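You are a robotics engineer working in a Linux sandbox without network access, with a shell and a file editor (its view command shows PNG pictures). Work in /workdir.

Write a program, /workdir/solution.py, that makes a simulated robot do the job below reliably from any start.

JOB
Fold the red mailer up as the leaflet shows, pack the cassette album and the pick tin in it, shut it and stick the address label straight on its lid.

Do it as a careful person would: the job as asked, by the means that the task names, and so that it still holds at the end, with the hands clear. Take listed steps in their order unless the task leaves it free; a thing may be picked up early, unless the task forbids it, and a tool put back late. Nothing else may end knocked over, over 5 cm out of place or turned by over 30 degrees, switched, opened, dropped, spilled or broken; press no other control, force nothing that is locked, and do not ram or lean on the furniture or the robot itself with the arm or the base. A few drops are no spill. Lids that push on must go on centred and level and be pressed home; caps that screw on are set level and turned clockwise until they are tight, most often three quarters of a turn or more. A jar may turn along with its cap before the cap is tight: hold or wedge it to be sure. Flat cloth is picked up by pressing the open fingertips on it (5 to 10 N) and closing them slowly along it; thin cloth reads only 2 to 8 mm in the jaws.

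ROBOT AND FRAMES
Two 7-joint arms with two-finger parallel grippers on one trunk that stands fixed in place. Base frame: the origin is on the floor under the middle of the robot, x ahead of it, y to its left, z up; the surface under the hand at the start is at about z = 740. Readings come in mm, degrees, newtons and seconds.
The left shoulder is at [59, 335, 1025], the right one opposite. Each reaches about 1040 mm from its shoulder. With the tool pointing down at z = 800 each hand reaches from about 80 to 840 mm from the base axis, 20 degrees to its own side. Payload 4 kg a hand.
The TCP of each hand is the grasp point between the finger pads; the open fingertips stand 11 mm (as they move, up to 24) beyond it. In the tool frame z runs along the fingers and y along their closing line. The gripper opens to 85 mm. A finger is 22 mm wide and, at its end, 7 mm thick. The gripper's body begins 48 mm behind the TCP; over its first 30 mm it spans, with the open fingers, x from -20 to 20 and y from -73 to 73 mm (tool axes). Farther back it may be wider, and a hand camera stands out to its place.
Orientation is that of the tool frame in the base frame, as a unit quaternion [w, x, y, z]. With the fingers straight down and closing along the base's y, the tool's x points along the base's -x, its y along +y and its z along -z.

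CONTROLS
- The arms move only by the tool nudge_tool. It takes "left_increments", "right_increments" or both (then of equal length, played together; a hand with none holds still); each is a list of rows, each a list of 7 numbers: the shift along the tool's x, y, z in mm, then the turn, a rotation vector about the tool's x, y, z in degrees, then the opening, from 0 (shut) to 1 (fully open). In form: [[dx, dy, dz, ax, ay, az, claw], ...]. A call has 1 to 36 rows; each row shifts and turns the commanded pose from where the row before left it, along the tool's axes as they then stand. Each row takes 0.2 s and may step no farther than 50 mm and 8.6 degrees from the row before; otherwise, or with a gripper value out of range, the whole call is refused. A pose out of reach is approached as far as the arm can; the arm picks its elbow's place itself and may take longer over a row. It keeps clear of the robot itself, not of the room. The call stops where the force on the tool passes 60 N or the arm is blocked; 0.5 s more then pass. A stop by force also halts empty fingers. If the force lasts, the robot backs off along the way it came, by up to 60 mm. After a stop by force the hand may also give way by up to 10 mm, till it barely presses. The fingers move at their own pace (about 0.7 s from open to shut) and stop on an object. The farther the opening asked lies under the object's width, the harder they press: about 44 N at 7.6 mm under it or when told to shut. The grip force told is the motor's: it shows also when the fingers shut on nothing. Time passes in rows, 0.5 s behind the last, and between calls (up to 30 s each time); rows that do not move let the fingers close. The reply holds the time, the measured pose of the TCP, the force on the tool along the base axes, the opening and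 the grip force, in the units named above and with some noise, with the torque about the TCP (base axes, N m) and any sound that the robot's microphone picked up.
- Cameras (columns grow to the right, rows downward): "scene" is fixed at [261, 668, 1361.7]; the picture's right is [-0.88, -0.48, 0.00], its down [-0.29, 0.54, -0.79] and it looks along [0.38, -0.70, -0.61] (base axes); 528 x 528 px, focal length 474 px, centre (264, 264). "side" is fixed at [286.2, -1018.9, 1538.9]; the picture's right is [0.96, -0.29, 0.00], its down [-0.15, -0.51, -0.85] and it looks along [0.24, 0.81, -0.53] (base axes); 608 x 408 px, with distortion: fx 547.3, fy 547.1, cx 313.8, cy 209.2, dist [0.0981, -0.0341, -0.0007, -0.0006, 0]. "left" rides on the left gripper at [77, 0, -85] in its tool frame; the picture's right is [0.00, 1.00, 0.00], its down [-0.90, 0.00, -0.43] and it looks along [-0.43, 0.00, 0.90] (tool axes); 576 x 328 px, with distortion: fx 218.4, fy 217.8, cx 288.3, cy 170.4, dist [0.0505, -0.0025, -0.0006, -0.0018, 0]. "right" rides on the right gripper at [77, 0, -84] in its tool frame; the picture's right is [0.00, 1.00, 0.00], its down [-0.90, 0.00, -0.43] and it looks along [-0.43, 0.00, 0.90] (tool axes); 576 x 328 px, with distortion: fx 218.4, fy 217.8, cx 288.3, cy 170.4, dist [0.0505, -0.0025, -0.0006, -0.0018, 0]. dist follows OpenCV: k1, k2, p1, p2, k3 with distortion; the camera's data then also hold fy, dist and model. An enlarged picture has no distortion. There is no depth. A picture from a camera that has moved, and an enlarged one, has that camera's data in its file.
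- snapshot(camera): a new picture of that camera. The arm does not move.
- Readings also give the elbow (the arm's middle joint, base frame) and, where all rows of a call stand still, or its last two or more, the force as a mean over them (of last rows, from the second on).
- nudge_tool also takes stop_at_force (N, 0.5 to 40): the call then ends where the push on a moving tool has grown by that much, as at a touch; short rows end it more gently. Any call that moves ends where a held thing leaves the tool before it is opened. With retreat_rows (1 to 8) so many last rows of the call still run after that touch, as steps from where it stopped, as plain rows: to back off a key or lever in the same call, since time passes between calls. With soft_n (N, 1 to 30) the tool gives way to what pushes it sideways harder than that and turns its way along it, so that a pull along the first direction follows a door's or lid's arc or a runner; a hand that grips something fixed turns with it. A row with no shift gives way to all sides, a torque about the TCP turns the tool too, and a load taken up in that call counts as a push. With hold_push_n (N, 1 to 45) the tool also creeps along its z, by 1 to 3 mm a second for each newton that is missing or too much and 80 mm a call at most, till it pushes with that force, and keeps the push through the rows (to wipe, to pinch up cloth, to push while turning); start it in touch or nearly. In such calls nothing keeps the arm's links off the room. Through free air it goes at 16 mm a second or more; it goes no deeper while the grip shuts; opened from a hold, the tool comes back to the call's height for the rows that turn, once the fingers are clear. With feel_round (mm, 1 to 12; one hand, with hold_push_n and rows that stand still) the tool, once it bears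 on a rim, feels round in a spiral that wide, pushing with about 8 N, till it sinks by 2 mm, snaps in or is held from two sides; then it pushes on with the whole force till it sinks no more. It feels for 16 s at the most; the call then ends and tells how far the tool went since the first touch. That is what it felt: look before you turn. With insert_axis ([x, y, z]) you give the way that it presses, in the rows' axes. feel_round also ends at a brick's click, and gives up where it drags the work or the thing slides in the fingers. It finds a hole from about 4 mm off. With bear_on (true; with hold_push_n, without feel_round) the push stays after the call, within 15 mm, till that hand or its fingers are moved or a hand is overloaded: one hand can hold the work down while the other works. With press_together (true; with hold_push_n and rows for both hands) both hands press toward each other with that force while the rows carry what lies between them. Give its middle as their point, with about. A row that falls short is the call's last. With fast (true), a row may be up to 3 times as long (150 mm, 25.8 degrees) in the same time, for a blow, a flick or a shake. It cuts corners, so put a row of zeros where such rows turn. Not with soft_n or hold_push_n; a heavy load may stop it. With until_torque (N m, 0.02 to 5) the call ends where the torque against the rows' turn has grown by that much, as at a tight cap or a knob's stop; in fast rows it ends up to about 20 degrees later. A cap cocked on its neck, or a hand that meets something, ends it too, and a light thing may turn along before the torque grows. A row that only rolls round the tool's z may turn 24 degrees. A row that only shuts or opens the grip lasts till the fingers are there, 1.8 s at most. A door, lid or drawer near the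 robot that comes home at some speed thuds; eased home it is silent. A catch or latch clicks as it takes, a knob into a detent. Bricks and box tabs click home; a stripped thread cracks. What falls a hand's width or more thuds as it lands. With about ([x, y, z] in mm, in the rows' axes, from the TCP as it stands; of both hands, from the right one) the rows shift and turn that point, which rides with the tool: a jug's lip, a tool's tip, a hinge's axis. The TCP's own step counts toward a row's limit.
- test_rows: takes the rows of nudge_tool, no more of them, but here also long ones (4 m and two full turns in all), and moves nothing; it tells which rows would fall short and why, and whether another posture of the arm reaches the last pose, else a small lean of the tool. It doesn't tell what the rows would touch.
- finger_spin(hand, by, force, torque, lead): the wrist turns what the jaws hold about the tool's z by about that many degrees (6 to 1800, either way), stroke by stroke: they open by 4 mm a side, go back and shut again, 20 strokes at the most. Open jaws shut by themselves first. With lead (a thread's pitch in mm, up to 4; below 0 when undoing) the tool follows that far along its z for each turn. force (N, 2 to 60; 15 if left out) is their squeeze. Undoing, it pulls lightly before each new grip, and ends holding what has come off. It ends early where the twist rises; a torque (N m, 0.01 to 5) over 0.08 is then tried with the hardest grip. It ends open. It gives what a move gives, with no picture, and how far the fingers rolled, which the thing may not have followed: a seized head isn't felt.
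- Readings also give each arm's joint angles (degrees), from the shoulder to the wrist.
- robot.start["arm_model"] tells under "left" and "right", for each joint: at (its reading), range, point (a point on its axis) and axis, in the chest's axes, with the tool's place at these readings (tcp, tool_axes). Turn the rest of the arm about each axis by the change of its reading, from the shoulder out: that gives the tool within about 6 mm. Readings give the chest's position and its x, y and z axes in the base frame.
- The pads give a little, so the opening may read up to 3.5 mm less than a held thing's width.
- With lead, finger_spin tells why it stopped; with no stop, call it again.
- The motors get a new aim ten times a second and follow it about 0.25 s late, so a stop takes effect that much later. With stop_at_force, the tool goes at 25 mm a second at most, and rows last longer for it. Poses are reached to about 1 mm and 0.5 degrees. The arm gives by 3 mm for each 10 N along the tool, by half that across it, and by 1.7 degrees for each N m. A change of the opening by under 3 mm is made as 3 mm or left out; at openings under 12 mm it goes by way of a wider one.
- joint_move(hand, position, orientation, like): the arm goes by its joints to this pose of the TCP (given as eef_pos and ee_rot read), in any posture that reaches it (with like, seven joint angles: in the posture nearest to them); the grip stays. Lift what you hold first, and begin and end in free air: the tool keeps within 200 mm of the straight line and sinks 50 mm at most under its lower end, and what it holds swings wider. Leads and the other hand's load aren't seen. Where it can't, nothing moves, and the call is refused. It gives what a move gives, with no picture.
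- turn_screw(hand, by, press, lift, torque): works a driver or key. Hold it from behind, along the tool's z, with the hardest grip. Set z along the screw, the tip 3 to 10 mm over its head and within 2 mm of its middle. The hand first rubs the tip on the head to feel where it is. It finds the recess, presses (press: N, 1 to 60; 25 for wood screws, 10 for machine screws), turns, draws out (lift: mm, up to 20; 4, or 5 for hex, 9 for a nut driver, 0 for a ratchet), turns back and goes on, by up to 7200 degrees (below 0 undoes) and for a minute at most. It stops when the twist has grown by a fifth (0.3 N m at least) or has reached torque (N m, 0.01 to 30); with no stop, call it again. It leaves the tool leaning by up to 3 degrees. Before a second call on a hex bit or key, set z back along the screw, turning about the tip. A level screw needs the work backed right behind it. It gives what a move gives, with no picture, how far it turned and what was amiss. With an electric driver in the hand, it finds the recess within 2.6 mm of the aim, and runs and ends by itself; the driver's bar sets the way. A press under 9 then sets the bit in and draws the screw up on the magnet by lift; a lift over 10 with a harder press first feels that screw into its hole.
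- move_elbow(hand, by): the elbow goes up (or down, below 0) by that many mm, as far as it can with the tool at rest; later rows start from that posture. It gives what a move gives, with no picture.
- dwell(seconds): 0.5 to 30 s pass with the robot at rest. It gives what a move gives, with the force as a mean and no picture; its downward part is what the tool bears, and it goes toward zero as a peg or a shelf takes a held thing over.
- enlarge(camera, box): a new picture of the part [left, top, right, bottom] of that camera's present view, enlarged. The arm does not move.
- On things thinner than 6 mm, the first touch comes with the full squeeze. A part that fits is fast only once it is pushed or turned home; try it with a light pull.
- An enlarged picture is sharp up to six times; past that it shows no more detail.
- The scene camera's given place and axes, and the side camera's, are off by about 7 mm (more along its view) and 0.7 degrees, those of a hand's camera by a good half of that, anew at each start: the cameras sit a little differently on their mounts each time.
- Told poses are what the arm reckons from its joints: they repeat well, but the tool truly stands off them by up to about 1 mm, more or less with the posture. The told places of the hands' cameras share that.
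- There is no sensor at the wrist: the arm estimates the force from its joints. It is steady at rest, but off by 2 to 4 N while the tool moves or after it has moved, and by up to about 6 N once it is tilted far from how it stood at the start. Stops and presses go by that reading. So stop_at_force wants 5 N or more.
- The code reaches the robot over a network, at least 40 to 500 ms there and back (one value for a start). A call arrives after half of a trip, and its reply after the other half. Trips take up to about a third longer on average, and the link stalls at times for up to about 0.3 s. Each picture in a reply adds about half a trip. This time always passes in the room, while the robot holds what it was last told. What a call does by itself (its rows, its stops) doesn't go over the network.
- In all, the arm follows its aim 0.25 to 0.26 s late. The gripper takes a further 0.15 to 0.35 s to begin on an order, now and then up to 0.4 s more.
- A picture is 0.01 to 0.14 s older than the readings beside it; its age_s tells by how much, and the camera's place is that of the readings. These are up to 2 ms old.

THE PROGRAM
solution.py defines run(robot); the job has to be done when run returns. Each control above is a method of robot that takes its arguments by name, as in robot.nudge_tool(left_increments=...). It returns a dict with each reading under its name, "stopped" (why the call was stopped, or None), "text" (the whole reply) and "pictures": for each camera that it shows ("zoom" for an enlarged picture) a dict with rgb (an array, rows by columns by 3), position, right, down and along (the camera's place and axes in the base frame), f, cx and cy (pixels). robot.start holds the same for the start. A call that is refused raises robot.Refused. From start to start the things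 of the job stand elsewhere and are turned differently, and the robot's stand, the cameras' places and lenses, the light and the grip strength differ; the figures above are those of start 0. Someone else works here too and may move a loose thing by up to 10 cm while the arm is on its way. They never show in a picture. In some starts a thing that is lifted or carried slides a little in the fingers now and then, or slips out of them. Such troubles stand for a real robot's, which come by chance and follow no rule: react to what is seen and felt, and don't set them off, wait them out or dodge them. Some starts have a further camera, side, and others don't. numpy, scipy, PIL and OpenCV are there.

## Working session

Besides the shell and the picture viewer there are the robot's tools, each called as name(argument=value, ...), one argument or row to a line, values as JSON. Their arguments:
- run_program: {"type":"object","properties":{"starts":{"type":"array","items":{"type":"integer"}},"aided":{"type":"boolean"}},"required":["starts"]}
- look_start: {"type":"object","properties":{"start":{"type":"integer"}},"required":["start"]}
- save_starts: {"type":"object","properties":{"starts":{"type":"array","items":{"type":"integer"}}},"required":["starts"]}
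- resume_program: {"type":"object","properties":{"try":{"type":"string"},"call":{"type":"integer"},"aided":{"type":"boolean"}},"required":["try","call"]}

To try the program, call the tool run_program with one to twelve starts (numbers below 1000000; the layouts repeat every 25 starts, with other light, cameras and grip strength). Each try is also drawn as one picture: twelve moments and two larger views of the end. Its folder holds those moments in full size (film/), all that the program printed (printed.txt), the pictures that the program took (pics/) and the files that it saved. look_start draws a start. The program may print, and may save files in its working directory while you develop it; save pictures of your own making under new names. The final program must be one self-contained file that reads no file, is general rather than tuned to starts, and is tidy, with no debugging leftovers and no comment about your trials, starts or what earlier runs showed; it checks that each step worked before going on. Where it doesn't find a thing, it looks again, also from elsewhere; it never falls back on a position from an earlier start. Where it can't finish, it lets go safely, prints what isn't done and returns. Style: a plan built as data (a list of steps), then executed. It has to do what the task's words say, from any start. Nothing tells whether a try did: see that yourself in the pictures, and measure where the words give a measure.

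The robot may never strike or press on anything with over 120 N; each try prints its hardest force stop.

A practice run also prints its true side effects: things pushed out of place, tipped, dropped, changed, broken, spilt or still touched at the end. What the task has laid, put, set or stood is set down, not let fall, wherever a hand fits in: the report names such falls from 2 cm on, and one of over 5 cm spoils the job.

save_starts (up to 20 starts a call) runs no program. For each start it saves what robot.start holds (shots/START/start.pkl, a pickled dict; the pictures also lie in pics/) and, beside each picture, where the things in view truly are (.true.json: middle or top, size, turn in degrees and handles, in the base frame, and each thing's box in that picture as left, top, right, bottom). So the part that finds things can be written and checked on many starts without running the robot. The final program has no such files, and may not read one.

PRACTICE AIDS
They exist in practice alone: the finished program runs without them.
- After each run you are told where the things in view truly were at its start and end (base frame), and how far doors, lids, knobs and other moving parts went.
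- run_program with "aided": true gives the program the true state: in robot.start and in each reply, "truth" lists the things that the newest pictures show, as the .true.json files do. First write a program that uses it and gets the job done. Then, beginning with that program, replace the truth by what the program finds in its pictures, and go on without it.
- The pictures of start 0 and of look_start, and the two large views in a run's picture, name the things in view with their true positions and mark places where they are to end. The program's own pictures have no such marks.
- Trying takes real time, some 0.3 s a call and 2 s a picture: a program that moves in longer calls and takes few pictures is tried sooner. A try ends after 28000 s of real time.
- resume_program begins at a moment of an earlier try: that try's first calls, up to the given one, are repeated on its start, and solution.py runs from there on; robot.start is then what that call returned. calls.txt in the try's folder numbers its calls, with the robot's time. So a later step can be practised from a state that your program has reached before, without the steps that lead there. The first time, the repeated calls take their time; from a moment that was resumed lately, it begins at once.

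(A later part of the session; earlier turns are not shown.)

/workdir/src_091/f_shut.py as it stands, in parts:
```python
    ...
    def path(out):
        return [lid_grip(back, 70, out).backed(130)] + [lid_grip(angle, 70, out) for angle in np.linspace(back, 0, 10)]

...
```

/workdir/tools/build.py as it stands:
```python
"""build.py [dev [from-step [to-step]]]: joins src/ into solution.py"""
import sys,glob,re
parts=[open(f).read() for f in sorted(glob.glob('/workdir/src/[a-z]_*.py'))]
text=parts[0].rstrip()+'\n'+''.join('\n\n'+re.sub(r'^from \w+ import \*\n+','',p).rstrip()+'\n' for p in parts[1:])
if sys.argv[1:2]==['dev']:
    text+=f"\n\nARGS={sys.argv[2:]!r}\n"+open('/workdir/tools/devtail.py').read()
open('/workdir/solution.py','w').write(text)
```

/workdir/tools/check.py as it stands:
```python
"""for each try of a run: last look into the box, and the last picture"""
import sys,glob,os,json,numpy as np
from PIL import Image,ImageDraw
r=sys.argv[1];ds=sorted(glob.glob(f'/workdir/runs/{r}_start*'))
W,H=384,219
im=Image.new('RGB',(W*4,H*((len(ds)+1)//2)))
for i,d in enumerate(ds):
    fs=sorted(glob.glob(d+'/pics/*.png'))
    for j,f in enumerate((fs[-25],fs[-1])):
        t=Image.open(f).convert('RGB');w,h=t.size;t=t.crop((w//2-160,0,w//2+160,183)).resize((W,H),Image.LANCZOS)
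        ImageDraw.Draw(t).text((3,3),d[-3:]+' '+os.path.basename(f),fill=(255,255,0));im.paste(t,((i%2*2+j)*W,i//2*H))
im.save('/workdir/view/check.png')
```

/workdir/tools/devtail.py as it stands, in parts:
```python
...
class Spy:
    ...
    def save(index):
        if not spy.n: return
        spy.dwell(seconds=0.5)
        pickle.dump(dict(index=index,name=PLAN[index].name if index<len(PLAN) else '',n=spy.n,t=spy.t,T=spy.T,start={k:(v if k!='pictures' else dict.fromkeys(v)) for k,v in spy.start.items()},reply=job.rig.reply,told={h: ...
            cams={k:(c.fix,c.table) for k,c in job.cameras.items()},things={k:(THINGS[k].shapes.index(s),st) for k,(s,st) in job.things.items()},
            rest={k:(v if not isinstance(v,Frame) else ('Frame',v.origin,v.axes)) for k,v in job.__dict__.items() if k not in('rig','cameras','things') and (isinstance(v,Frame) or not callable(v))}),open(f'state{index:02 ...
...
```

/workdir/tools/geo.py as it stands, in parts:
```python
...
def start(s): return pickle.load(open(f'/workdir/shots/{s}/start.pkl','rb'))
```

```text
truly, parts that move: red mailer left inner wall turns from 90 (shut) to 0 (open) degrees: 0 at the start, 0 to 108.7 on the way, 89.1 at the end; red mailer left wall top turns from 90 (shut) to 0 (open) degrees: 0 at the start, 0 to 93.3 on the way, 90.1 at the end; red mailer left front ear turns from 90 (shut) to 0 (open) degrees: -0 at the start, -27.9 to 162.3 on the way, 89.4 at the end; red mailer right front ear turns from 90 (shut) to 0 (open) degrees: -0 at the start, -27.9 to 156.4 on the way, 89.4 at the end; red mailer left outer wall turns from 90 (shut) to 0 (open) degrees: -0 at the start, -0 to 90.5 on the way, 89.4 at the end; red mailer front wall turns from 90 (shut) to 0 (open) degrees: 0 at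 the start, 0 to 146.6 on the way, 87 at the end; red mailer left back ear turns from 90 (shut) to 0 (open) degrees: 0 at the start, -0.4 to 160.2 on the way, 89.4 at the end; red mailer right wall top turns from 90 (shut) to 0 (open) degrees: 0 at the start, 0 to 95 on the way, 90.2 at the end

start 323: the program ran to its end; ended at 1106 s after 433 calls; force stops 0; side effects: none; picture: runs/100_start323/film.png
truly, at the start (base frame, mm): red mailer middle [620.0, 30.0, 741.0], turned -92.0 degrees; cassette album middle [773.0, 263.0, 774.0], turned -103.0 degrees; red mailer inside top [624.0, 29.0, 743.0], turned -92.0 degrees; pick tin middle [615.0, 322.0, 750.0], turned -72.0 degrees; address label middle [619.0, -346.0, 816.0], turned -66.0 degrees; red mailer left front ear middle [546.0, 141.0, 741.0], turned to -0.0 degrees (shut 90.0, open 0.0); red mailer left inner wall middle [626.0, 201.0, 741.0], turned to 0.0 degrees (shut 90.0, open 0.0); red mailer left wall top middle [625.0, 172.0, 741.0], turned to 0.0 degrees (shut 90.0, open 0.0); red mailer left outer wall middle [624.0, 143.0, 741.0], turned to -0.0 degrees (shut 90.0, open 0.0); red mailer right front ear middle [538.0, -76.0, 741.0], turned to -0.0 degrees (shut 90.0, open 0.0); red mailer front wall middle [541.0, 32.0, 741.0], turned to -0.0 degrees (shut 90.0, open 0.0); red mailer right inner wall middle [614.0, -142.0, 741.0], turned to 0.0 degrees (shut 90.0, open 0.0); red mailer right wall top middle [615.0, -113.0, 741.0], turned to 0.0 degrees (shut 90.0, open 0.0); red mailer right outer wall middle [616.0, -84.0, 741.0], turned to -0.0 degrees (shut 90.0, open 0.0); red mailer left back ear middle [702.0, 135.0, 741.0], turned to 0.0 degrees (shut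 90.0, open 0.0); red mailer right back ear middle [694.0, -81.0, 741.0], turned to 0.0 degrees (shut 90.0, open 0.0)
truly, at the end (base frame, mm): red mailer middle [608.0, -23.0, 741.0], turned -87.0 degrees; cassette album middle [598.0, -26.0, 751.0], turned -87.0 degrees; pick tin middle [604.0, -36.0, 770.0], turned -87.0 degrees; address label middle [613.0, -24.0, 792.0], turned -89.0 degrees; label feeder middle [667.0, -325.0, 777.0], turned -66.0 degrees; red mailer right wall top middle [612.0, -109.0, 793.0], turned to 89.1 degrees (shut 90.0, open 0.0); red mailer right outer wall middle [612.0, -112.0, 767.0], turned to 89.4 degrees (shut 90.0, open 0.0); red mailer right inner wall middle [612.0, -105.0, 768.0], turned to 90.1 degrees (shut 90.0, open 0.0); red mailer left wall top middle [604.0, 62.0, 793.0], turned to 89.1 degrees (shut 90.0, open 0.0); red mailer right lid wing middle [618.0, -96.0, 772.0], turned to 103.3 degrees (shut 90.0, open 0.0); red mailer left front ear middle [572.0, 60.0, 767.0], turned to 89.4 degrees (shut 90.0, open 0.0); red mailer right back ear middle [645.0, -107.0, 768.0], turned to 89.4 degrees (shut 90.0, open 0.0); red mailer left outer wall middle [604.0, 65.0, 767.0], turned to 89.4 degrees (shut 90.0, open 0.0); red mailer left inner wall middle [604.0, 58.0, 768.0], turned to 90.1 degrees (shut 90.0, open 0.0); red mailer front wall middle [552.0, -26.0, 767.0], turned to 86.6 degrees (shut 90.0, open 0.0); red mailer left lid wing middle [611.0, 50.0, 772.0], turned to 103.3 degrees (shut 90.0, open 0.0)
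truly, parts that move: red mailer left front ear turns from 90 (shut) to 0 (open) degrees: -0 at the start, -26.4 to 162.1 on the way, 89.4 at the end; red mailer left inner wall turns from 90 (shut) to 0 (open) degrees: 0 at the start, 0 to 109.2 on the way, 90.1 at the end; red mailer left wall top turns from 90 (shut) to 0 (open) degrees: 0 at the start, 0 to 92.7 on the way, 89.1 at the end; red mailer left outer wall turns from 90 (shut) to 0 (open) degrees: -0 at the start, -0 to 90.5 on the way, 89.4 at the end; red mailer right front ear turns from 90 (shut) to 0 (open) degrees: -0 at the start, -26.4 to 154.2 on the way, 89.4 at the end; red mailer front wall turns from 90 (shut) to 0 (open) degrees: -0 at the start, -0 to 145.6 on the way, 86.6 at the end; red mailer right inner wall turns from 90 (shut) to 0 (open) degrees: 0 at the start, 0 to 109.4 on the way, 90.1 at the end; red mailer right wall top turns from 90 (shut) to 0 (open) degrees: 0 at the start, 0 to 94.4 on the way, 89.1 at the end
```

```bash
cd /workdir; for d in runs/100_start*; do echo "${d: -3}: printed=[$(cat $d/printed.txt 2>/dev/null)] pics=$(ls $d/pics/*.png | wc -l) same=$(cmp -s $d/solution.py solution.py && echo yes || echo NO)"; done; python3 tools/check.py 100
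```

```text
312: printed=[] pics=104 same=yes
313: printed=[] pics=112 same=yes
314: printed=[] pics=104 same=yes
315: printed=[] pics=101 same=yes
316: printed=[] pics=112 same=yes
317: printed=[] pics=105 same=yes
318: printed=[] pics=104 same=yes
319: printed=[] pics=104 same=yes
320: printed=[] pics=104 same=yes
321: printed=[] pics=116 same=yes
322: printed=[] pics=104 same=yes
323: printed=[] pics=104 same=yes
```

View /workdir/view/check.png

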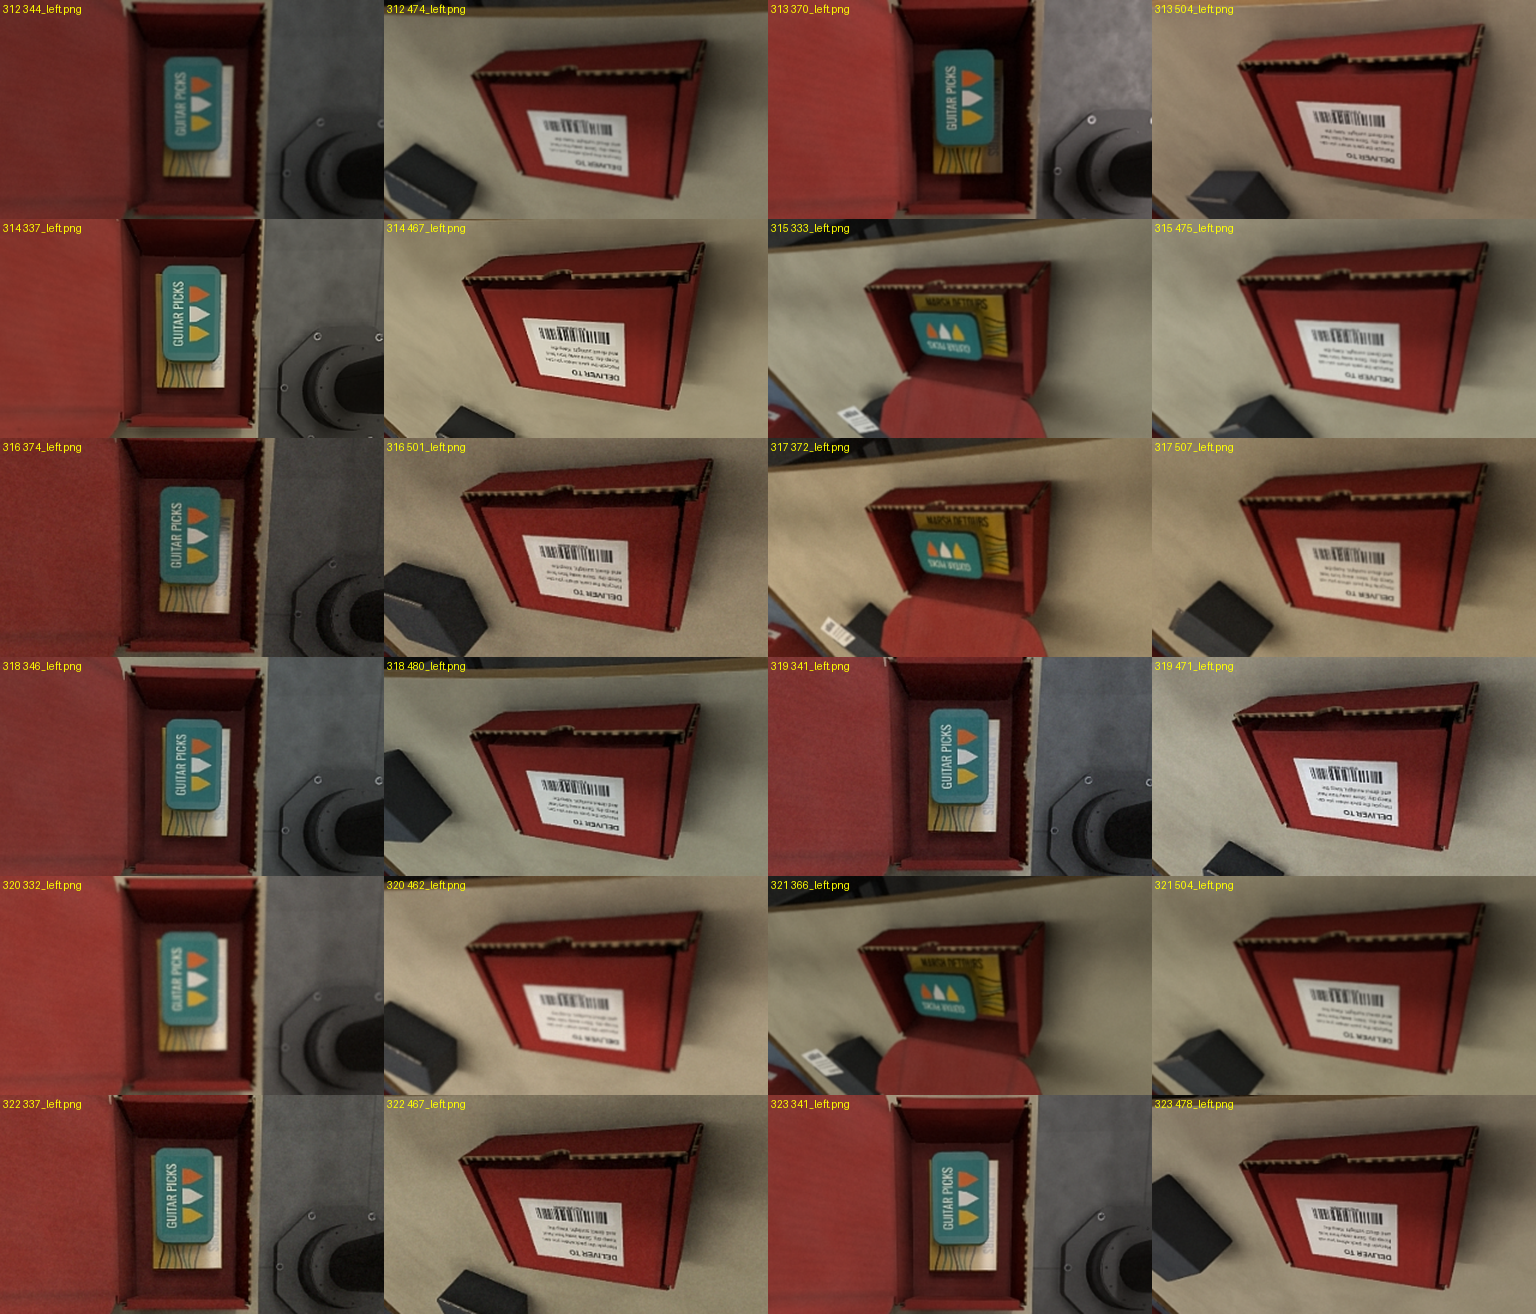

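```bash
cd /workdir && python3 - <<'E'
import glob,os
from PIL import Image,ImageDraw
W,H,C=256,146,6
def sheet(items,out):
    rows=[]
    for s,lo,hi in items:
        fs=sorted(glob.glob(f'/workdir/runs/100_start{s}/pics/*.png'))[lo:hi]
        im=Image.new('RGB',(W*C,H*((len(fs)+C-1)//C)+6))
        for i,f in enumerate(fs):
            t=Image.open(f).convert('RGB').resize((W,H),Image.LANCZOS);ImageDraw.Draw(t).text((3,3),f'{s} '+os.path.basename(f)[:-4],fill=(255,255,0));im.paste(t,(i%C*W,i//C*H))
        rows.append(im)
    im=Image.new('RGB',(W*C,sum(r.height for r in rows)));y=0
    for r in rows: im.paste(r,(0,y));y+=r.height
    im.save(out)
sheet([(313,56,86),(316,56,86)],'view/a.png');sheet([(321,56,92),(315,52,76)],'view/b.png')
E
for s in 312 313 315 316 321; do echo -n "$s: "; ls runs/100_start$s/pics/*.png | xargs -n1 basename | cut -c5 | tr -d '\n'; echo; done
```

```text
312: lrsssrlslllrrrllllrrlrlrlrlrlrlrlrlrllrlllrrrrrrllllllllllllllllrlllrllllrlllrlllrlrrrrlrrrrllllllrllrll
313: lrsssrlslllrrrllllrrlrlrlrlrlrlrlrlrllrlllrrrrrrllllllllllllllllrlllrllllrlllllllrlllrlllrlrrrrlrrrrllllllrllrll
315: lrsssrlslllrrrllllrrlrlrlrlrlrlrllrlllrrrrrrllllllllllllllllrlllrllllrlllrlllrlrrrrlrrrrlllllllrllrll
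316: lrsssrlslllrrrllllrrlrlrlrlrlrlrlrlrllrlllrrrrrrllllllllllllllllrlllllllrlllrllllrlllrlllrlrrrrlrrrrllllllrllrll
321: lrsssrlslllrrrllllrrlrlrlrlrlrlrlrlrllrlllrrrrrrllllllllllllllllrlllllllrllllllrllllrlllrlllrlrrrrlrrrrlllllllrllrll
```

View /workdir/view/a.png

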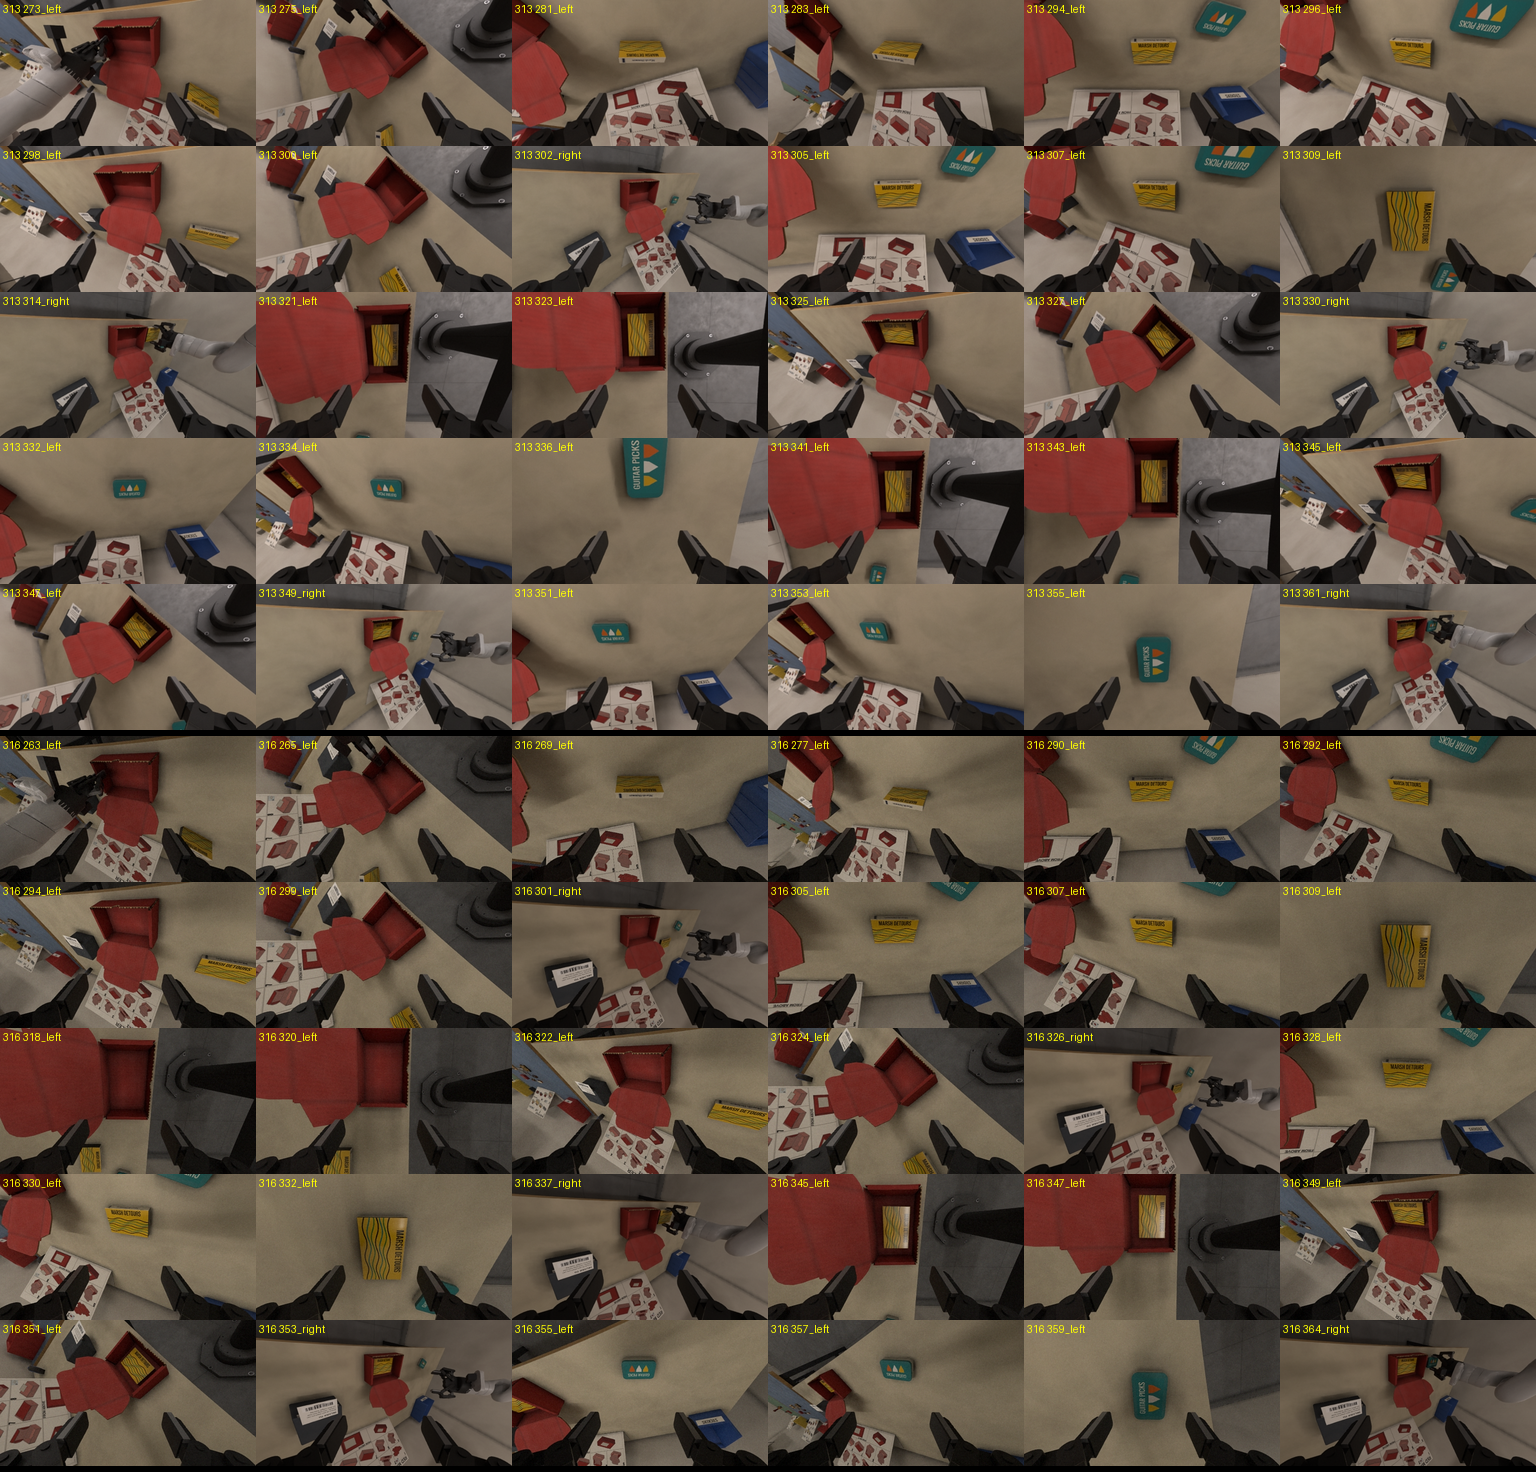

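View /workdir/view/b.png

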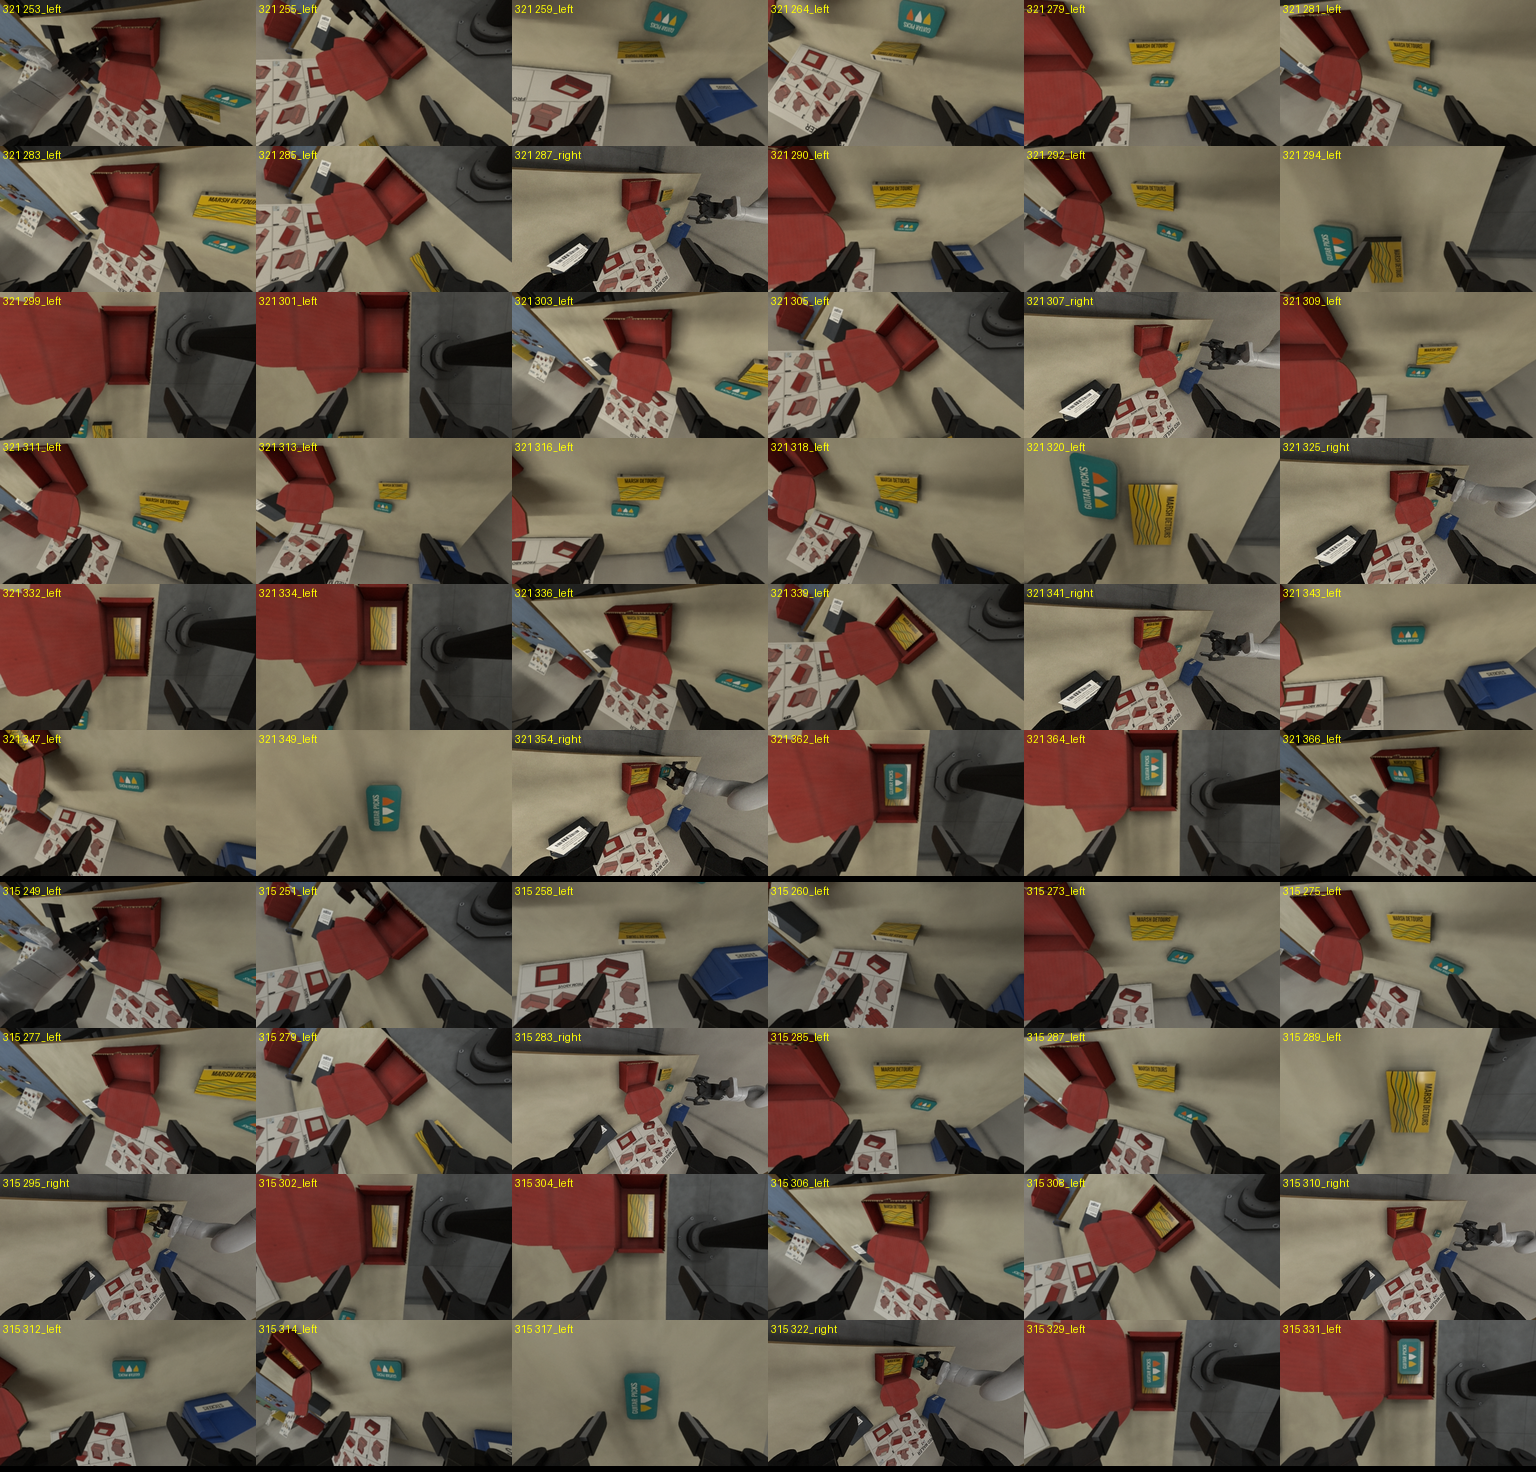

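```bash
cd /workdir && cp solution.py solution_final.py && grep -n -A12 "def carry(" solution.py | head -30; grep -n -A8 "def set_down" solution.py; python3 - <<'E'
for d,n in (('099_start307',61+3+4),('100_start316',0)):
    pass
import glob,os
for d,pic in (('099_start307','296'),('099_start308','317'),('100_start316','309')):
    fs=[os.path.basename(f)[:3] for f in sorted(glob.glob(f'runs/{d}/pics/*.png'))][4:]
    k=fs.index(pic)
    calls=[l.split() for l in open(f'runs/{d}/calls.txt')]
    i=[j for j,c in enumerate(calls) if c[3]=='snapshot'][k]
    print(d,[' '.join((c[0],c[1],c[3])) for c in calls[i:i+9]])
E
cat > solution.py <<'E'
def run(robot):
    print(robot.start.get('stopped'))
    print(robot.start['text'][:700])
E
```

```text
854:    def carry(self, hand, path, **options):
855-        """Carries a thing along a path in the base frame.  Returns whether it got to the end."""
856-        return not self.rig.move({hand: path}, carrying=True, **options)
857-
858-    def grip(self, hand, gap):
859-        self.go(hand, [self.rig.told[hand].jaws(gap)], Frame())
860-
861-    def pinch(self, hand, what, thinnest, thickest):
862-        """Shuts the fingers on card.  They halt at a firm touch, so card that stood askew takes another go."""
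863-        for _ in range(3):
864-            self.grip(hand, 0)
865-            if self.rig.gap(hand) < thickest:
866-                break
983:def set_down(job, hand):
984-    """If a hand still carries something thick, lowers it till it touches."""
985-    pose = job.rig.told[hand]
986-    if job.rig.gap(hand) > max(14, pose.gap + 4):
987-        job.feel(hand, [pose.moved(0, 0, TABLE - pose.tip[2])], mm=5)
988-
989-
990-def let_go(job):
991-    """Opens both hands and draws them back."""
099_start307 ['256 655.4 snapshot', '257 658.3 nudge_tool', '258 660.8 nudge_tool', '259 662.4 nudge_tool', '260 663.4 nudge_tool', '261 664.8 nudge_tool', '262 665.8 nudge_tool', '263 668.1 nudge_tool', '264 668.2 snapshot']
099_start308 ['276 650.7 snapshot', '277 653.6 nudge_tool', '278 656.0 nudge_tool', '279 658.4 nudge_tool', '280 659.6 nudge_tool', '281 661.0 nudge_tool', '282 662.0 nudge_tool', '283 663.7 nudge_tool', '284 663.9 snapshot']
100_start316 ['266 720.3 snapshot', '267 723.4 nudge_tool', '268 726.0 nudge_tool', '269 727.7 nudge_tool', '270 728.8 nudge_tool', '271 730.3 nudge_tool', '272 731.4 nudge_tool', '273 733.7 nudge_tool', '274 733.9 snapshot']
```

resume_program(
  try="099_start307",
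  call=259,
)

```text
start 307: the program ran to its end; ended at 662 s after 0 calls; force stops 0; side effects: none; picture: runs/101_start307/film.png
truly, at the start (base frame, mm): red mailer middle [593.0, 71.0, 741.0], turned -92.0 degrees; cassette album middle [747.0, 345.0, 774.0], turned -52.0 degrees; red mailer inside top [597.0, 70.0, 743.0], turned -92.0 degrees; pick tin middle [593.0, 347.0, 750.0], turned -89.0 degrees; address label middle [722.0, -218.0, 816.0], turned -103.0 degrees; red mailer right front ear middle [512.0, -35.0, 741.0], turned to -0.0 degrees (shut 90.0, open 0.0); red mailer right wall top middle [589.0, -72.0, 741.0], turned to 0.0 degrees (shut 90.0, open 0.0); red mailer right inner wall middle [588.0, -101.0, 741.0], turned to 0.0 degrees (shut 90.0, open 0.0); red mailer right outer wall middle [590.0, -43.0, 741.0], turned to -0.0 degrees (shut 90.0, open 0.0); red mailer right back ear middle [668.0, -40.0, 741.0], turned to 0.0 degrees (shut 90.0, open 0.0); red mailer front wall middle [514.0, 73.0, 741.0], turned to 0.0 degrees (shut 90.0, open 0.0); red mailer back wall middle [672.0, 68.0, 741.0], turned to -0.0 degrees (shut 90.0, open 0.0); red mailer right lid wing middle [749.0, -29.0, 741.0], turned to 0.0 degrees (shut 90.0, open 0.0); label feeder middle [774.0, -230.0, 777.0], turned -103.0 degrees; red mailer lid middle [750.0, 66.0, 741.0], turned to -0.0 degrees (shut 90.0, open 0.0); red mailer left front ear middle [518.0, 181.0, 741.0], turned to -0.0 degrees (shut 90.0, open 0.0)
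truly, at the end (base frame, mm): red mailer middle [567.0, -4.0, 741.0], turned -120.0 degrees; cassette album middle [729.0, 258.0, 748.0], turned -90.0 degrees; red mailer inside top [571.0, -6.0, 743.0], turned -120.0 degrees; pick tin middle [593.0, 347.0, 750.0], turned -89.0 degrees; address label middle [722.0, -218.0, 816.0], turned -103.0 degrees; red mailer left front ear middle [566.0, 122.0, 763.0], turned to -7.2 degrees (shut 90.0, open 0.0); red mailer left outer wall middle [625.0, 94.0, 742.0], turned to 0.1 degrees (shut 90.0, open 0.0); red mailer left wall top middle [640.0, 119.0, 742.0], turned to -0.1 degrees (shut 90.0, open 0.0); red mailer front wall middle [513.0, 28.0, 765.0], turned to 69.5 degrees (shut 90.0, open 0.0); red mailer left inner wall middle [654.0, 144.0, 742.0], turned to -0.1 degrees (shut 90.0, open 0.0); red mailer left back ear middle [682.0, 54.0, 760.0], turned to -0.0 degrees (shut 90.0, open 0.0); red mailer back wall middle [628.0, -40.0, 761.0], turned to 49.6 degrees (shut 90.0, open 0.0); red mailer left lid wing middle [719.0, 17.0, 823.0], turned to 10.0 degrees (shut 90.0, open 0.0); red mailer right front ear middle [455.0, -63.0, 763.0], turned to -10.0 degrees (shut 90.0, open 0.0); red mailer lid middle [672.0, -66.0, 820.0], turned to -1.2 degrees (shut 90.0, open 0.0); red mailer right outer wall middle [509.0, -102.0, 742.0], turned to 0.2 degrees (shut 90.0, open 0.0)
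truly, parts that move: red mailer right front ear turns from 90 (shut) to 0 (open) degrees: -0 at the start, -27.3 to -0 on the way, -10 at the end; red mailer right wall top turns from 90 (shut) to 0 (open) degrees: 0 at the start, 0 to 0.3 on the way, 0.3 at the end; red mailer right inner wall turns from 90 (shut) to 0 (open) degrees: 0 at the start, 0 to 0.3 on the way, 0.3 at the end; red mailer right outer wall turns from 90 (shut) to 0 (open) degrees: -0 at the start, -1.2 to 0.9 on the way, 0.2 at the end; red mailer right back ear turns from 90 (shut) to 0 (open) degrees: 0 at the start, 0 to 0 on the way, 0 at the end; red mailer front wall turns from 90 (shut) to 0 (open) degrees: 0 at the start, 0 to 145.9 on the way, 69.5 at the end; red mailer back wall turns from 90 (shut) to 0 (open) degrees: -0 at the start, -3.3 to 109.2 on the way, 49.6 at the end; red mailer right lid wing turns from 90 (shut) to 0 (open) degrees: 0 at the start, 0 to 0 on the way, -0 at the end
None
time_s: 662.1
left_eef_pos: [535.6, 152.9, 819.6]
left_ee_rot: [-0.003, 0.709, -0.705, 0.001]
left_ft_force: [2.5, -1.5, -0.9]
left_wrist_torque: [0.15, 0.28, -0.07]
left_finger_gap: 61.2
left_finger_force: 0.0
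left_joint angles: [57.5, 59.7, 71.0, 93.4, 120.9, -71.6, -64.7]
left_elbow: [265.1, 26.1, 1232.0]
right_eef_pos: [508.7, -263.3, 1040.4]
right_ee_rot: [0.08, -0.031, 0.929, 0.359]
right_ft_force: [1.4, 0.6, 2.1]
right_wrist_torque: [-0.25, 0.39, 0.15]
right_finger_gap: 85.2
right_finger_force: 0.1
right_joint angles: [-60.7, 66.3, -104.6, 95.0, 36.8, 67.9, 146.7]
right_elbow: [235.0, -670.0, 1200.1]
left joints allow a turn about the tool's z of: [280.0, -120.0]
chest position: [-0.0
```

resume_program(
  try="099_start308",
  call=279,
)

```text
start 308: the program ran to its end; ended at 658 s after 0 calls; force stops 0; side effects: none; picture: runs/102_start308/film.png
truly, at the start (base frame, mm): red mailer middle [601.0, 23.0, 741.0], turned -89.0 degrees; cassette album middle [824.0, 297.0, 774.0], turned -81.0 degrees; red mailer inside top [605.0, 23.0, 743.0], turned -89.0 degrees; pick tin middle [722.0, 261.0, 750.0], turned -66.0 degrees; address label middle [732.0, -233.0, 816.0], turned -115.0 degrees; red mailer right front ear middle [525.0, -87.0, 741.0], turned to -0.0 degrees (shut 90.0, open 0.0); red mailer right wall top middle [603.0, -120.0, 741.0], turned to 0.0 degrees (shut 90.0, open 0.0); red mailer right inner wall middle [604.0, -148.0, 741.0], turned to 0.0 degrees (shut 90.0, open 0.0); red mailer right outer wall middle [603.0, -91.0, 741.0], turned to -0.0 degrees (shut 90.0, open 0.0); red mailer front wall middle [522.0, 22.0, 741.0], turned to 0.0 degrees (shut 90.0, open 0.0); red mailer left inner wall middle [599.0, 194.0, 741.0], turned to 0.0 degrees (shut 90.0, open 0.0); red mailer left front ear middle [522.0, 130.0, 741.0], turned to -0.0 degrees (shut 90.0, open 0.0); red mailer left wall top middle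 [599.0, 166.0, 741.0], turned to 0.0 degrees (shut 90.0, open 0.0); red mailer left outer wall middle [600.0, 137.0, 741.0], turned to -0.0 degrees (shut 90.0, open 0.0); red mailer right back ear middle [681.0, -85.0, 741.0], turned to 0.0 degrees (shut 90.0, open 0.0); red mailer left back ear middle [678.0, 132.0, 741.0], turned to 0.0 degrees (shut 90.0, open 0.0)
truly, at the end (base frame, mm): red mailer middle [557.0, -9.0, 741.0], turned -90.0 degrees; cassette album middle [557.0, -11.0, 751.0], turned -90.0 degrees; red mailer inside top [561.0, -9.0, 743.0], turned -90.0 degrees; pick tin middle [636.0, 208.0, 750.0], turned -81.0 degrees; address label middle [732.0, -233.0, 816.0], turned -115.0 degrees; red mailer left back ear middle [590.0, 76.0, 768.0], turned to 89.4 degrees (shut 90.0, open 0.0); red mailer left wall top middle [557.0, 76.0, 793.0], turned to 89.2 degrees (shut 90.0, open 0.0); red mailer left outer wall middle [557.0, 80.0, 767.0], turned to 89.4 degrees (shut 90.0, open 0.0); red mailer left inner wall middle [557.0, 73.0, 768.0], turned to 90.0 degrees (shut 90.0, open 0.0); red mailer left lid wing middle [652.0, 86.0, 833.0], turned to 9.0 degrees (shut 90.0, open 0.0); red mailer left front ear middle [525.0, 76.0, 767.0], turned to 89.4 degrees (shut 90.0, open 0.0); red mailer back wall middle [614.0, -9.0, 767.0], turned to 83.9 degrees (shut 90.0, open 0.0); red mailer lid middle [653.0, -9.0, 830.0], turned to -37.7 degrees (shut 90.0, open 0.0); red mailer front wall middle [502.0, -9.0, 767.0], turned to 87.3 degrees (shut 90.0, open 0.0); red mailer tuck flap middle [704.0, -10.0, 884.0], turned to -0.0 degrees (shut 90.0, open 0.0); red mailer right inner wall middle [557.0, -90.0, 768.0], turned to 91.7 degrees (shut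 90.0, open 0.0)
truly, parts that move: red mailer right front ear turns from 90 (shut) to 0 (open) degrees: -0 at the start, -27.9 to 156.1 on the way, 89.4 at the end; red mailer right wall top turns from 90 (shut) to 0 (open) degrees: 0 at the start, 0 to 93.9 on the way, 87.5 at the end; red mailer right inner wall turns from 90 (shut) to 0 (open) degrees: 0 at the start, 0 to 108.8 on the way, 91.7 at the end; red mailer right outer wall turns from 90 (shut) to 0 (open) degrees: -0 at the start, -0 to 90.5 on the way, 89.4 at the end; red mailer front wall turns from 90 (shut) to 0 (open) degrees: 0 at the start, 0 to 146.6 on the way, 87.3 at the end; red mailer left inner wall turns from 90 (shut) to 0 (open) degrees: 0 at the start, 0 to 108.4 on the way, 90 at the end; red mailer left front ear turns from 90 (shut) to 0 (open) degrees: -0 at the start, -27.9 to 159.1 on the way, 89.4 at the end; red mailer left wall top turns from 90 (shut) to 0 (open) degrees: 0 at the start, 0 to 92 on the way, 89.2 at the end
stopped in row 9 (left hand): the held thing left the tool; the commanded pose is now the measured one
time_s: 658.4
left_eef_pos: [586.9, 173.3, 793.1]
left_ee_rot: [0.001, 0.745, -0.667, 0.001]
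left_ft_force: [0.7, -0.1, 1.1]
left_wrist_torque: [-0.06, 0.13, -0.1]
left_finger_gap: 45.2
left_finger_force: 0.0
left_joint angles: [47.3, 61.1, 61.6, 84.5, 123.9, -68.4, -73.2]
left_elbow: [318.1, 63.1, 1223.1]
right_eef_pos: [511.1, -260.0, 1040.4]
right_ee_rot: [0.079, -0.032, 0.93, 0.358]
right_ft_force: [0.0, 0.0, -0.4]
right_wrist_torque: [-0.13, -0.25, 0.05]
right_finger_gap: 85.2
right_finger_force: 0.1
right_joint angles: [-60.1, 66.1, -104.2, 94.7, 36.7, 67.8, 146.7]
right_elbow: [239.0, -668.1, 1201.0]
left joints allow a turn about the tool's z of: [280.0, -110.0]
chest position: [-0.3
```

resume_program(
  try="100_start316",
  call=269,
)

```text
start 316: the program ran to its end; ended at 728 s after 0 calls; force stops 0; side effects: none; picture: runs/103_start316/film.png
truly, at the start (base frame, mm): red mailer middle [612.0, 17.0, 741.0], turned -93.0 degrees; cassette album middle [836.0, 221.0, 774.0], turned -116.0 degrees; red mailer inside top [616.0, 17.0, 743.0], turned -93.0 degrees; pick tin middle [626.0, 358.0, 750.0], turned -111.0 degrees; address label middle [693.0, -290.0, 816.0], turned -94.0 degrees; red mailer left front ear middle [539.0, 129.0, 741.0], turned to -0.0 degrees (shut 90.0, open 0.0); red mailer left inner wall middle [620.0, 188.0, 741.0], turned to 0.0 degrees (shut 90.0, open 0.0); red mailer left wall top middle [618.0, 160.0, 741.0], turned to 0.0 degrees (shut 90.0, open 0.0); red mailer left outer wall middle [617.0, 131.0, 741.0], turned to -0.0 degrees (shut 90.0, open 0.0); red mailer right front ear middle [528.0, -88.0, 741.0], turned to -0.0 degrees (shut 90.0, open 0.0); red mailer right inner wall middle [604.0, -154.0, 741.0], turned to 0.0 degrees (shut 90.0, open 0.0); red mailer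 right wall top middle [605.0, -126.0, 741.0], turned to 0.0 degrees (shut 90.0, open 0.0); red mailer right outer wall middle [606.0, -97.0, 741.0], turned to -0.0 degrees (shut 90.0, open 0.0); red mailer front wall middle [532.0, 21.0, 741.0], turned to -0.0 degrees (shut 90.0, open 0.0); red mailer left back ear middle [695.0, 121.0, 741.0], turned to 0.0 degrees (shut 90.0, open 0.0); red mailer right back ear middle [685.0, -95.0, 741.0], turned to 0.0 degrees (shut 90.0, open 0.0)
truly, at the end (base frame, mm): red mailer middle [605.0, -10.0, 741.0], turned -90.0 degrees; cassette album middle [730.0, 256.0, 748.0], turned -91.0 degrees; red mailer inside top [609.0, -10.0, 743.0], turned -90.0 degrees; pick tin middle [626.0, 358.0, 750.0], turned -111.0 degrees; address label middle [693.0, -290.0, 816.0], turned -94.0 degrees; red mailer left lid wing middle [701.0, 84.0, 832.0], turned to 8.7 degrees (shut 90.0, open 0.0); red mailer left back ear middle [639.0, 75.0, 768.0], turned to 89.4 degrees (shut 90.0, open 0.0); red mailer left outer wall middle [606.0, 78.0, 767.0], turned to 89.4 degrees (shut 90.0, open 0.0); red mailer left wall top middle [606.0, 75.0, 793.0], turned to 89.0 degrees (shut 90.0, open 0.0); red mailer left inner wall middle [606.0, 71.0, 768.0], turned to 90.2 degrees (shut 90.0, open 0.0); red mailer left front ear middle [574.0, 75.0, 767.0], turned to 89.4 degrees (shut 90.0, open 0.0); red mailer back wall middle [662.0, -11.0, 767.0], turned to 84.1 degrees (shut 90.0, open 0.0); red mailer lid middle [702.0, -11.0, 829.0], turned to -39.1 degrees (shut 90.0, open 0.0); red mailer tuck flap middle [754.0, -11.0, 882.0], turned to -0.0 degrees (shut 90.0, open 0.0); red mailer front wall middle [550.0, -10.0, 767.0], turned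 to 86.8 degrees (shut 90.0, open 0.0); red mailer right lid wing middle [702.0, -106.0, 830.0], turned to 0.0 degrees (shut 90.0, open 0.0)
truly, parts that move: red mailer left front ear turns from 90 (shut) to 0 (open) degrees: -0 at the start, -27.8 to 162.3 on the way, 89.4 at the end; red mailer left inner wall turns from 90 (shut) to 0 (open) degrees: 0 at the start, 0 to 109.5 on the way, 90.2 at the end; red mailer left wall top turns from 90 (shut) to 0 (open) degrees: 0 at the start, 0 to 91.9 on the way, 89 at the end; red mailer left outer wall turns from 90 (shut) to 0 (open) degrees: -0 at the start, -0 to 90.5 on the way, 89.4 at the end; red mailer right front ear turns from 90 (shut) to 0 (open) degrees: -0 at the start, -27.8 to 155.6 on the way, 89.4 at the end; red mailer right inner wall turns from 90 (shut) to 0 (open) degrees: 0 at the start, 0 to 109.2 on the way, 90.8 at the end; red mailer right wall top turns from 90 (shut) to 0 (open) degrees: 0 at the start, 0 to 94.3 on the way, 88.4 at the end; red mailer right outer wall turns from 90 (shut) to 0 (open) degrees: -0 at the start, -0 to 90.6 on the way, 89.4 at the end
stopped in row 5 (left hand): the held thing left the tool; the commanded pose is now the measured one
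time_s: 727.7
left_eef_pos: [693.2, 226.7, 788.5]
left_ee_rot: [-0.001, 0.708, -0.707, 0.001]
left_ft_force: [0.0, -0.9, -1.2]
left_wrist_torque: [0.01, 0.18, 0.06]
left_finger_gap: 61.5
left_finger_force: 0.1
left_joint angles: [32.9, 71.8, 67.7, 59.3, 117.3, -81.3, -69.5]
left_elbow: [402.1, 119.1, 1150.9]
right_eef_pos: [558.7, -262.6, 1040.9]
right_ee_rot: [0.081, -0.032, 0.93, 0.357]
right_ft_force: [-0.5, 2.0, -0.7]
right_wrist_torque: [-0.06, -0.13, -0.18]
right_finger_gap: 85.2
right_finger_force: 0.1
right_joint angles: [-55.3, 63.7, -96.9, 85.6, 32.6, 68.3, 154.0]
right_elbow: [263.0, -645.0, 1217.0]
left joints allow a turn about the tool's z of: [270.0, -110.0]
chest position: [-
```

```bash
cd /workdir && wc -l solution.py && python3 tools/build.py && cmp solution.py solution_final.py && cmp solution.py runs/100_start323/solution.py && cmp solution.py runs/099_start300/solution.py && echo "restored, identical to the tried file" && python3 tools/unused.py; grep -n -E "^(import|from) " solution.py; grep -n -E "print\(|open\(|\.load|imread|imwrite|truth" solution.py; sed -n 1,30p solution.py; grep -n -i -E "#.*(trial|start [0-9]|earlier|run [0-9]|tried|debug)" solution.py
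```

```text
3 solution.py
restored, identical to the tried file
unused top: ['run']
dups: []
unused attrs []
undefined set()
lines 1930 longest 134 over 130: 3
6:import re
7:from collections import namedtuple
9:import cv2
10:import numpy as np
11:from scipy.spatial import cKDTree
12:from scipy.spatial.transform import Rotation
1929:            print(f'Stopped: {reason}.  Not done:', '; '.join(step.name for step in PLAN[index:]))
"""Folds the red mailer, packs the cassette and the tin, shuts the lid and sticks the label on it.

Lengths are in mm, angles in degrees.  The mailer's own frame has its origin under the middle of
its floor, u toward the lid, v to the left and z up.
"""
import re
from collections import namedtuple

import cv2
import numpy as np
from scipy.spatial import cKDTree
from scipy.spatial.transform import Rotation

X, Y, Z = np.eye(3)
TABLE = 740.0
SIDE = {'left': 1, 'right': -1}
OTHER = {'left': 'right', 'right': 'left'}


class Failed(Exception):
    """A step did not work."""


# ---------------------------------------------------------------------------------------------
# Geometry
# ---------------------------------------------------------------------------------------------

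def vec(*values):
    return np.array(values, float)

1875:# A step that fails is tried again, after its remedy if it has one.
```

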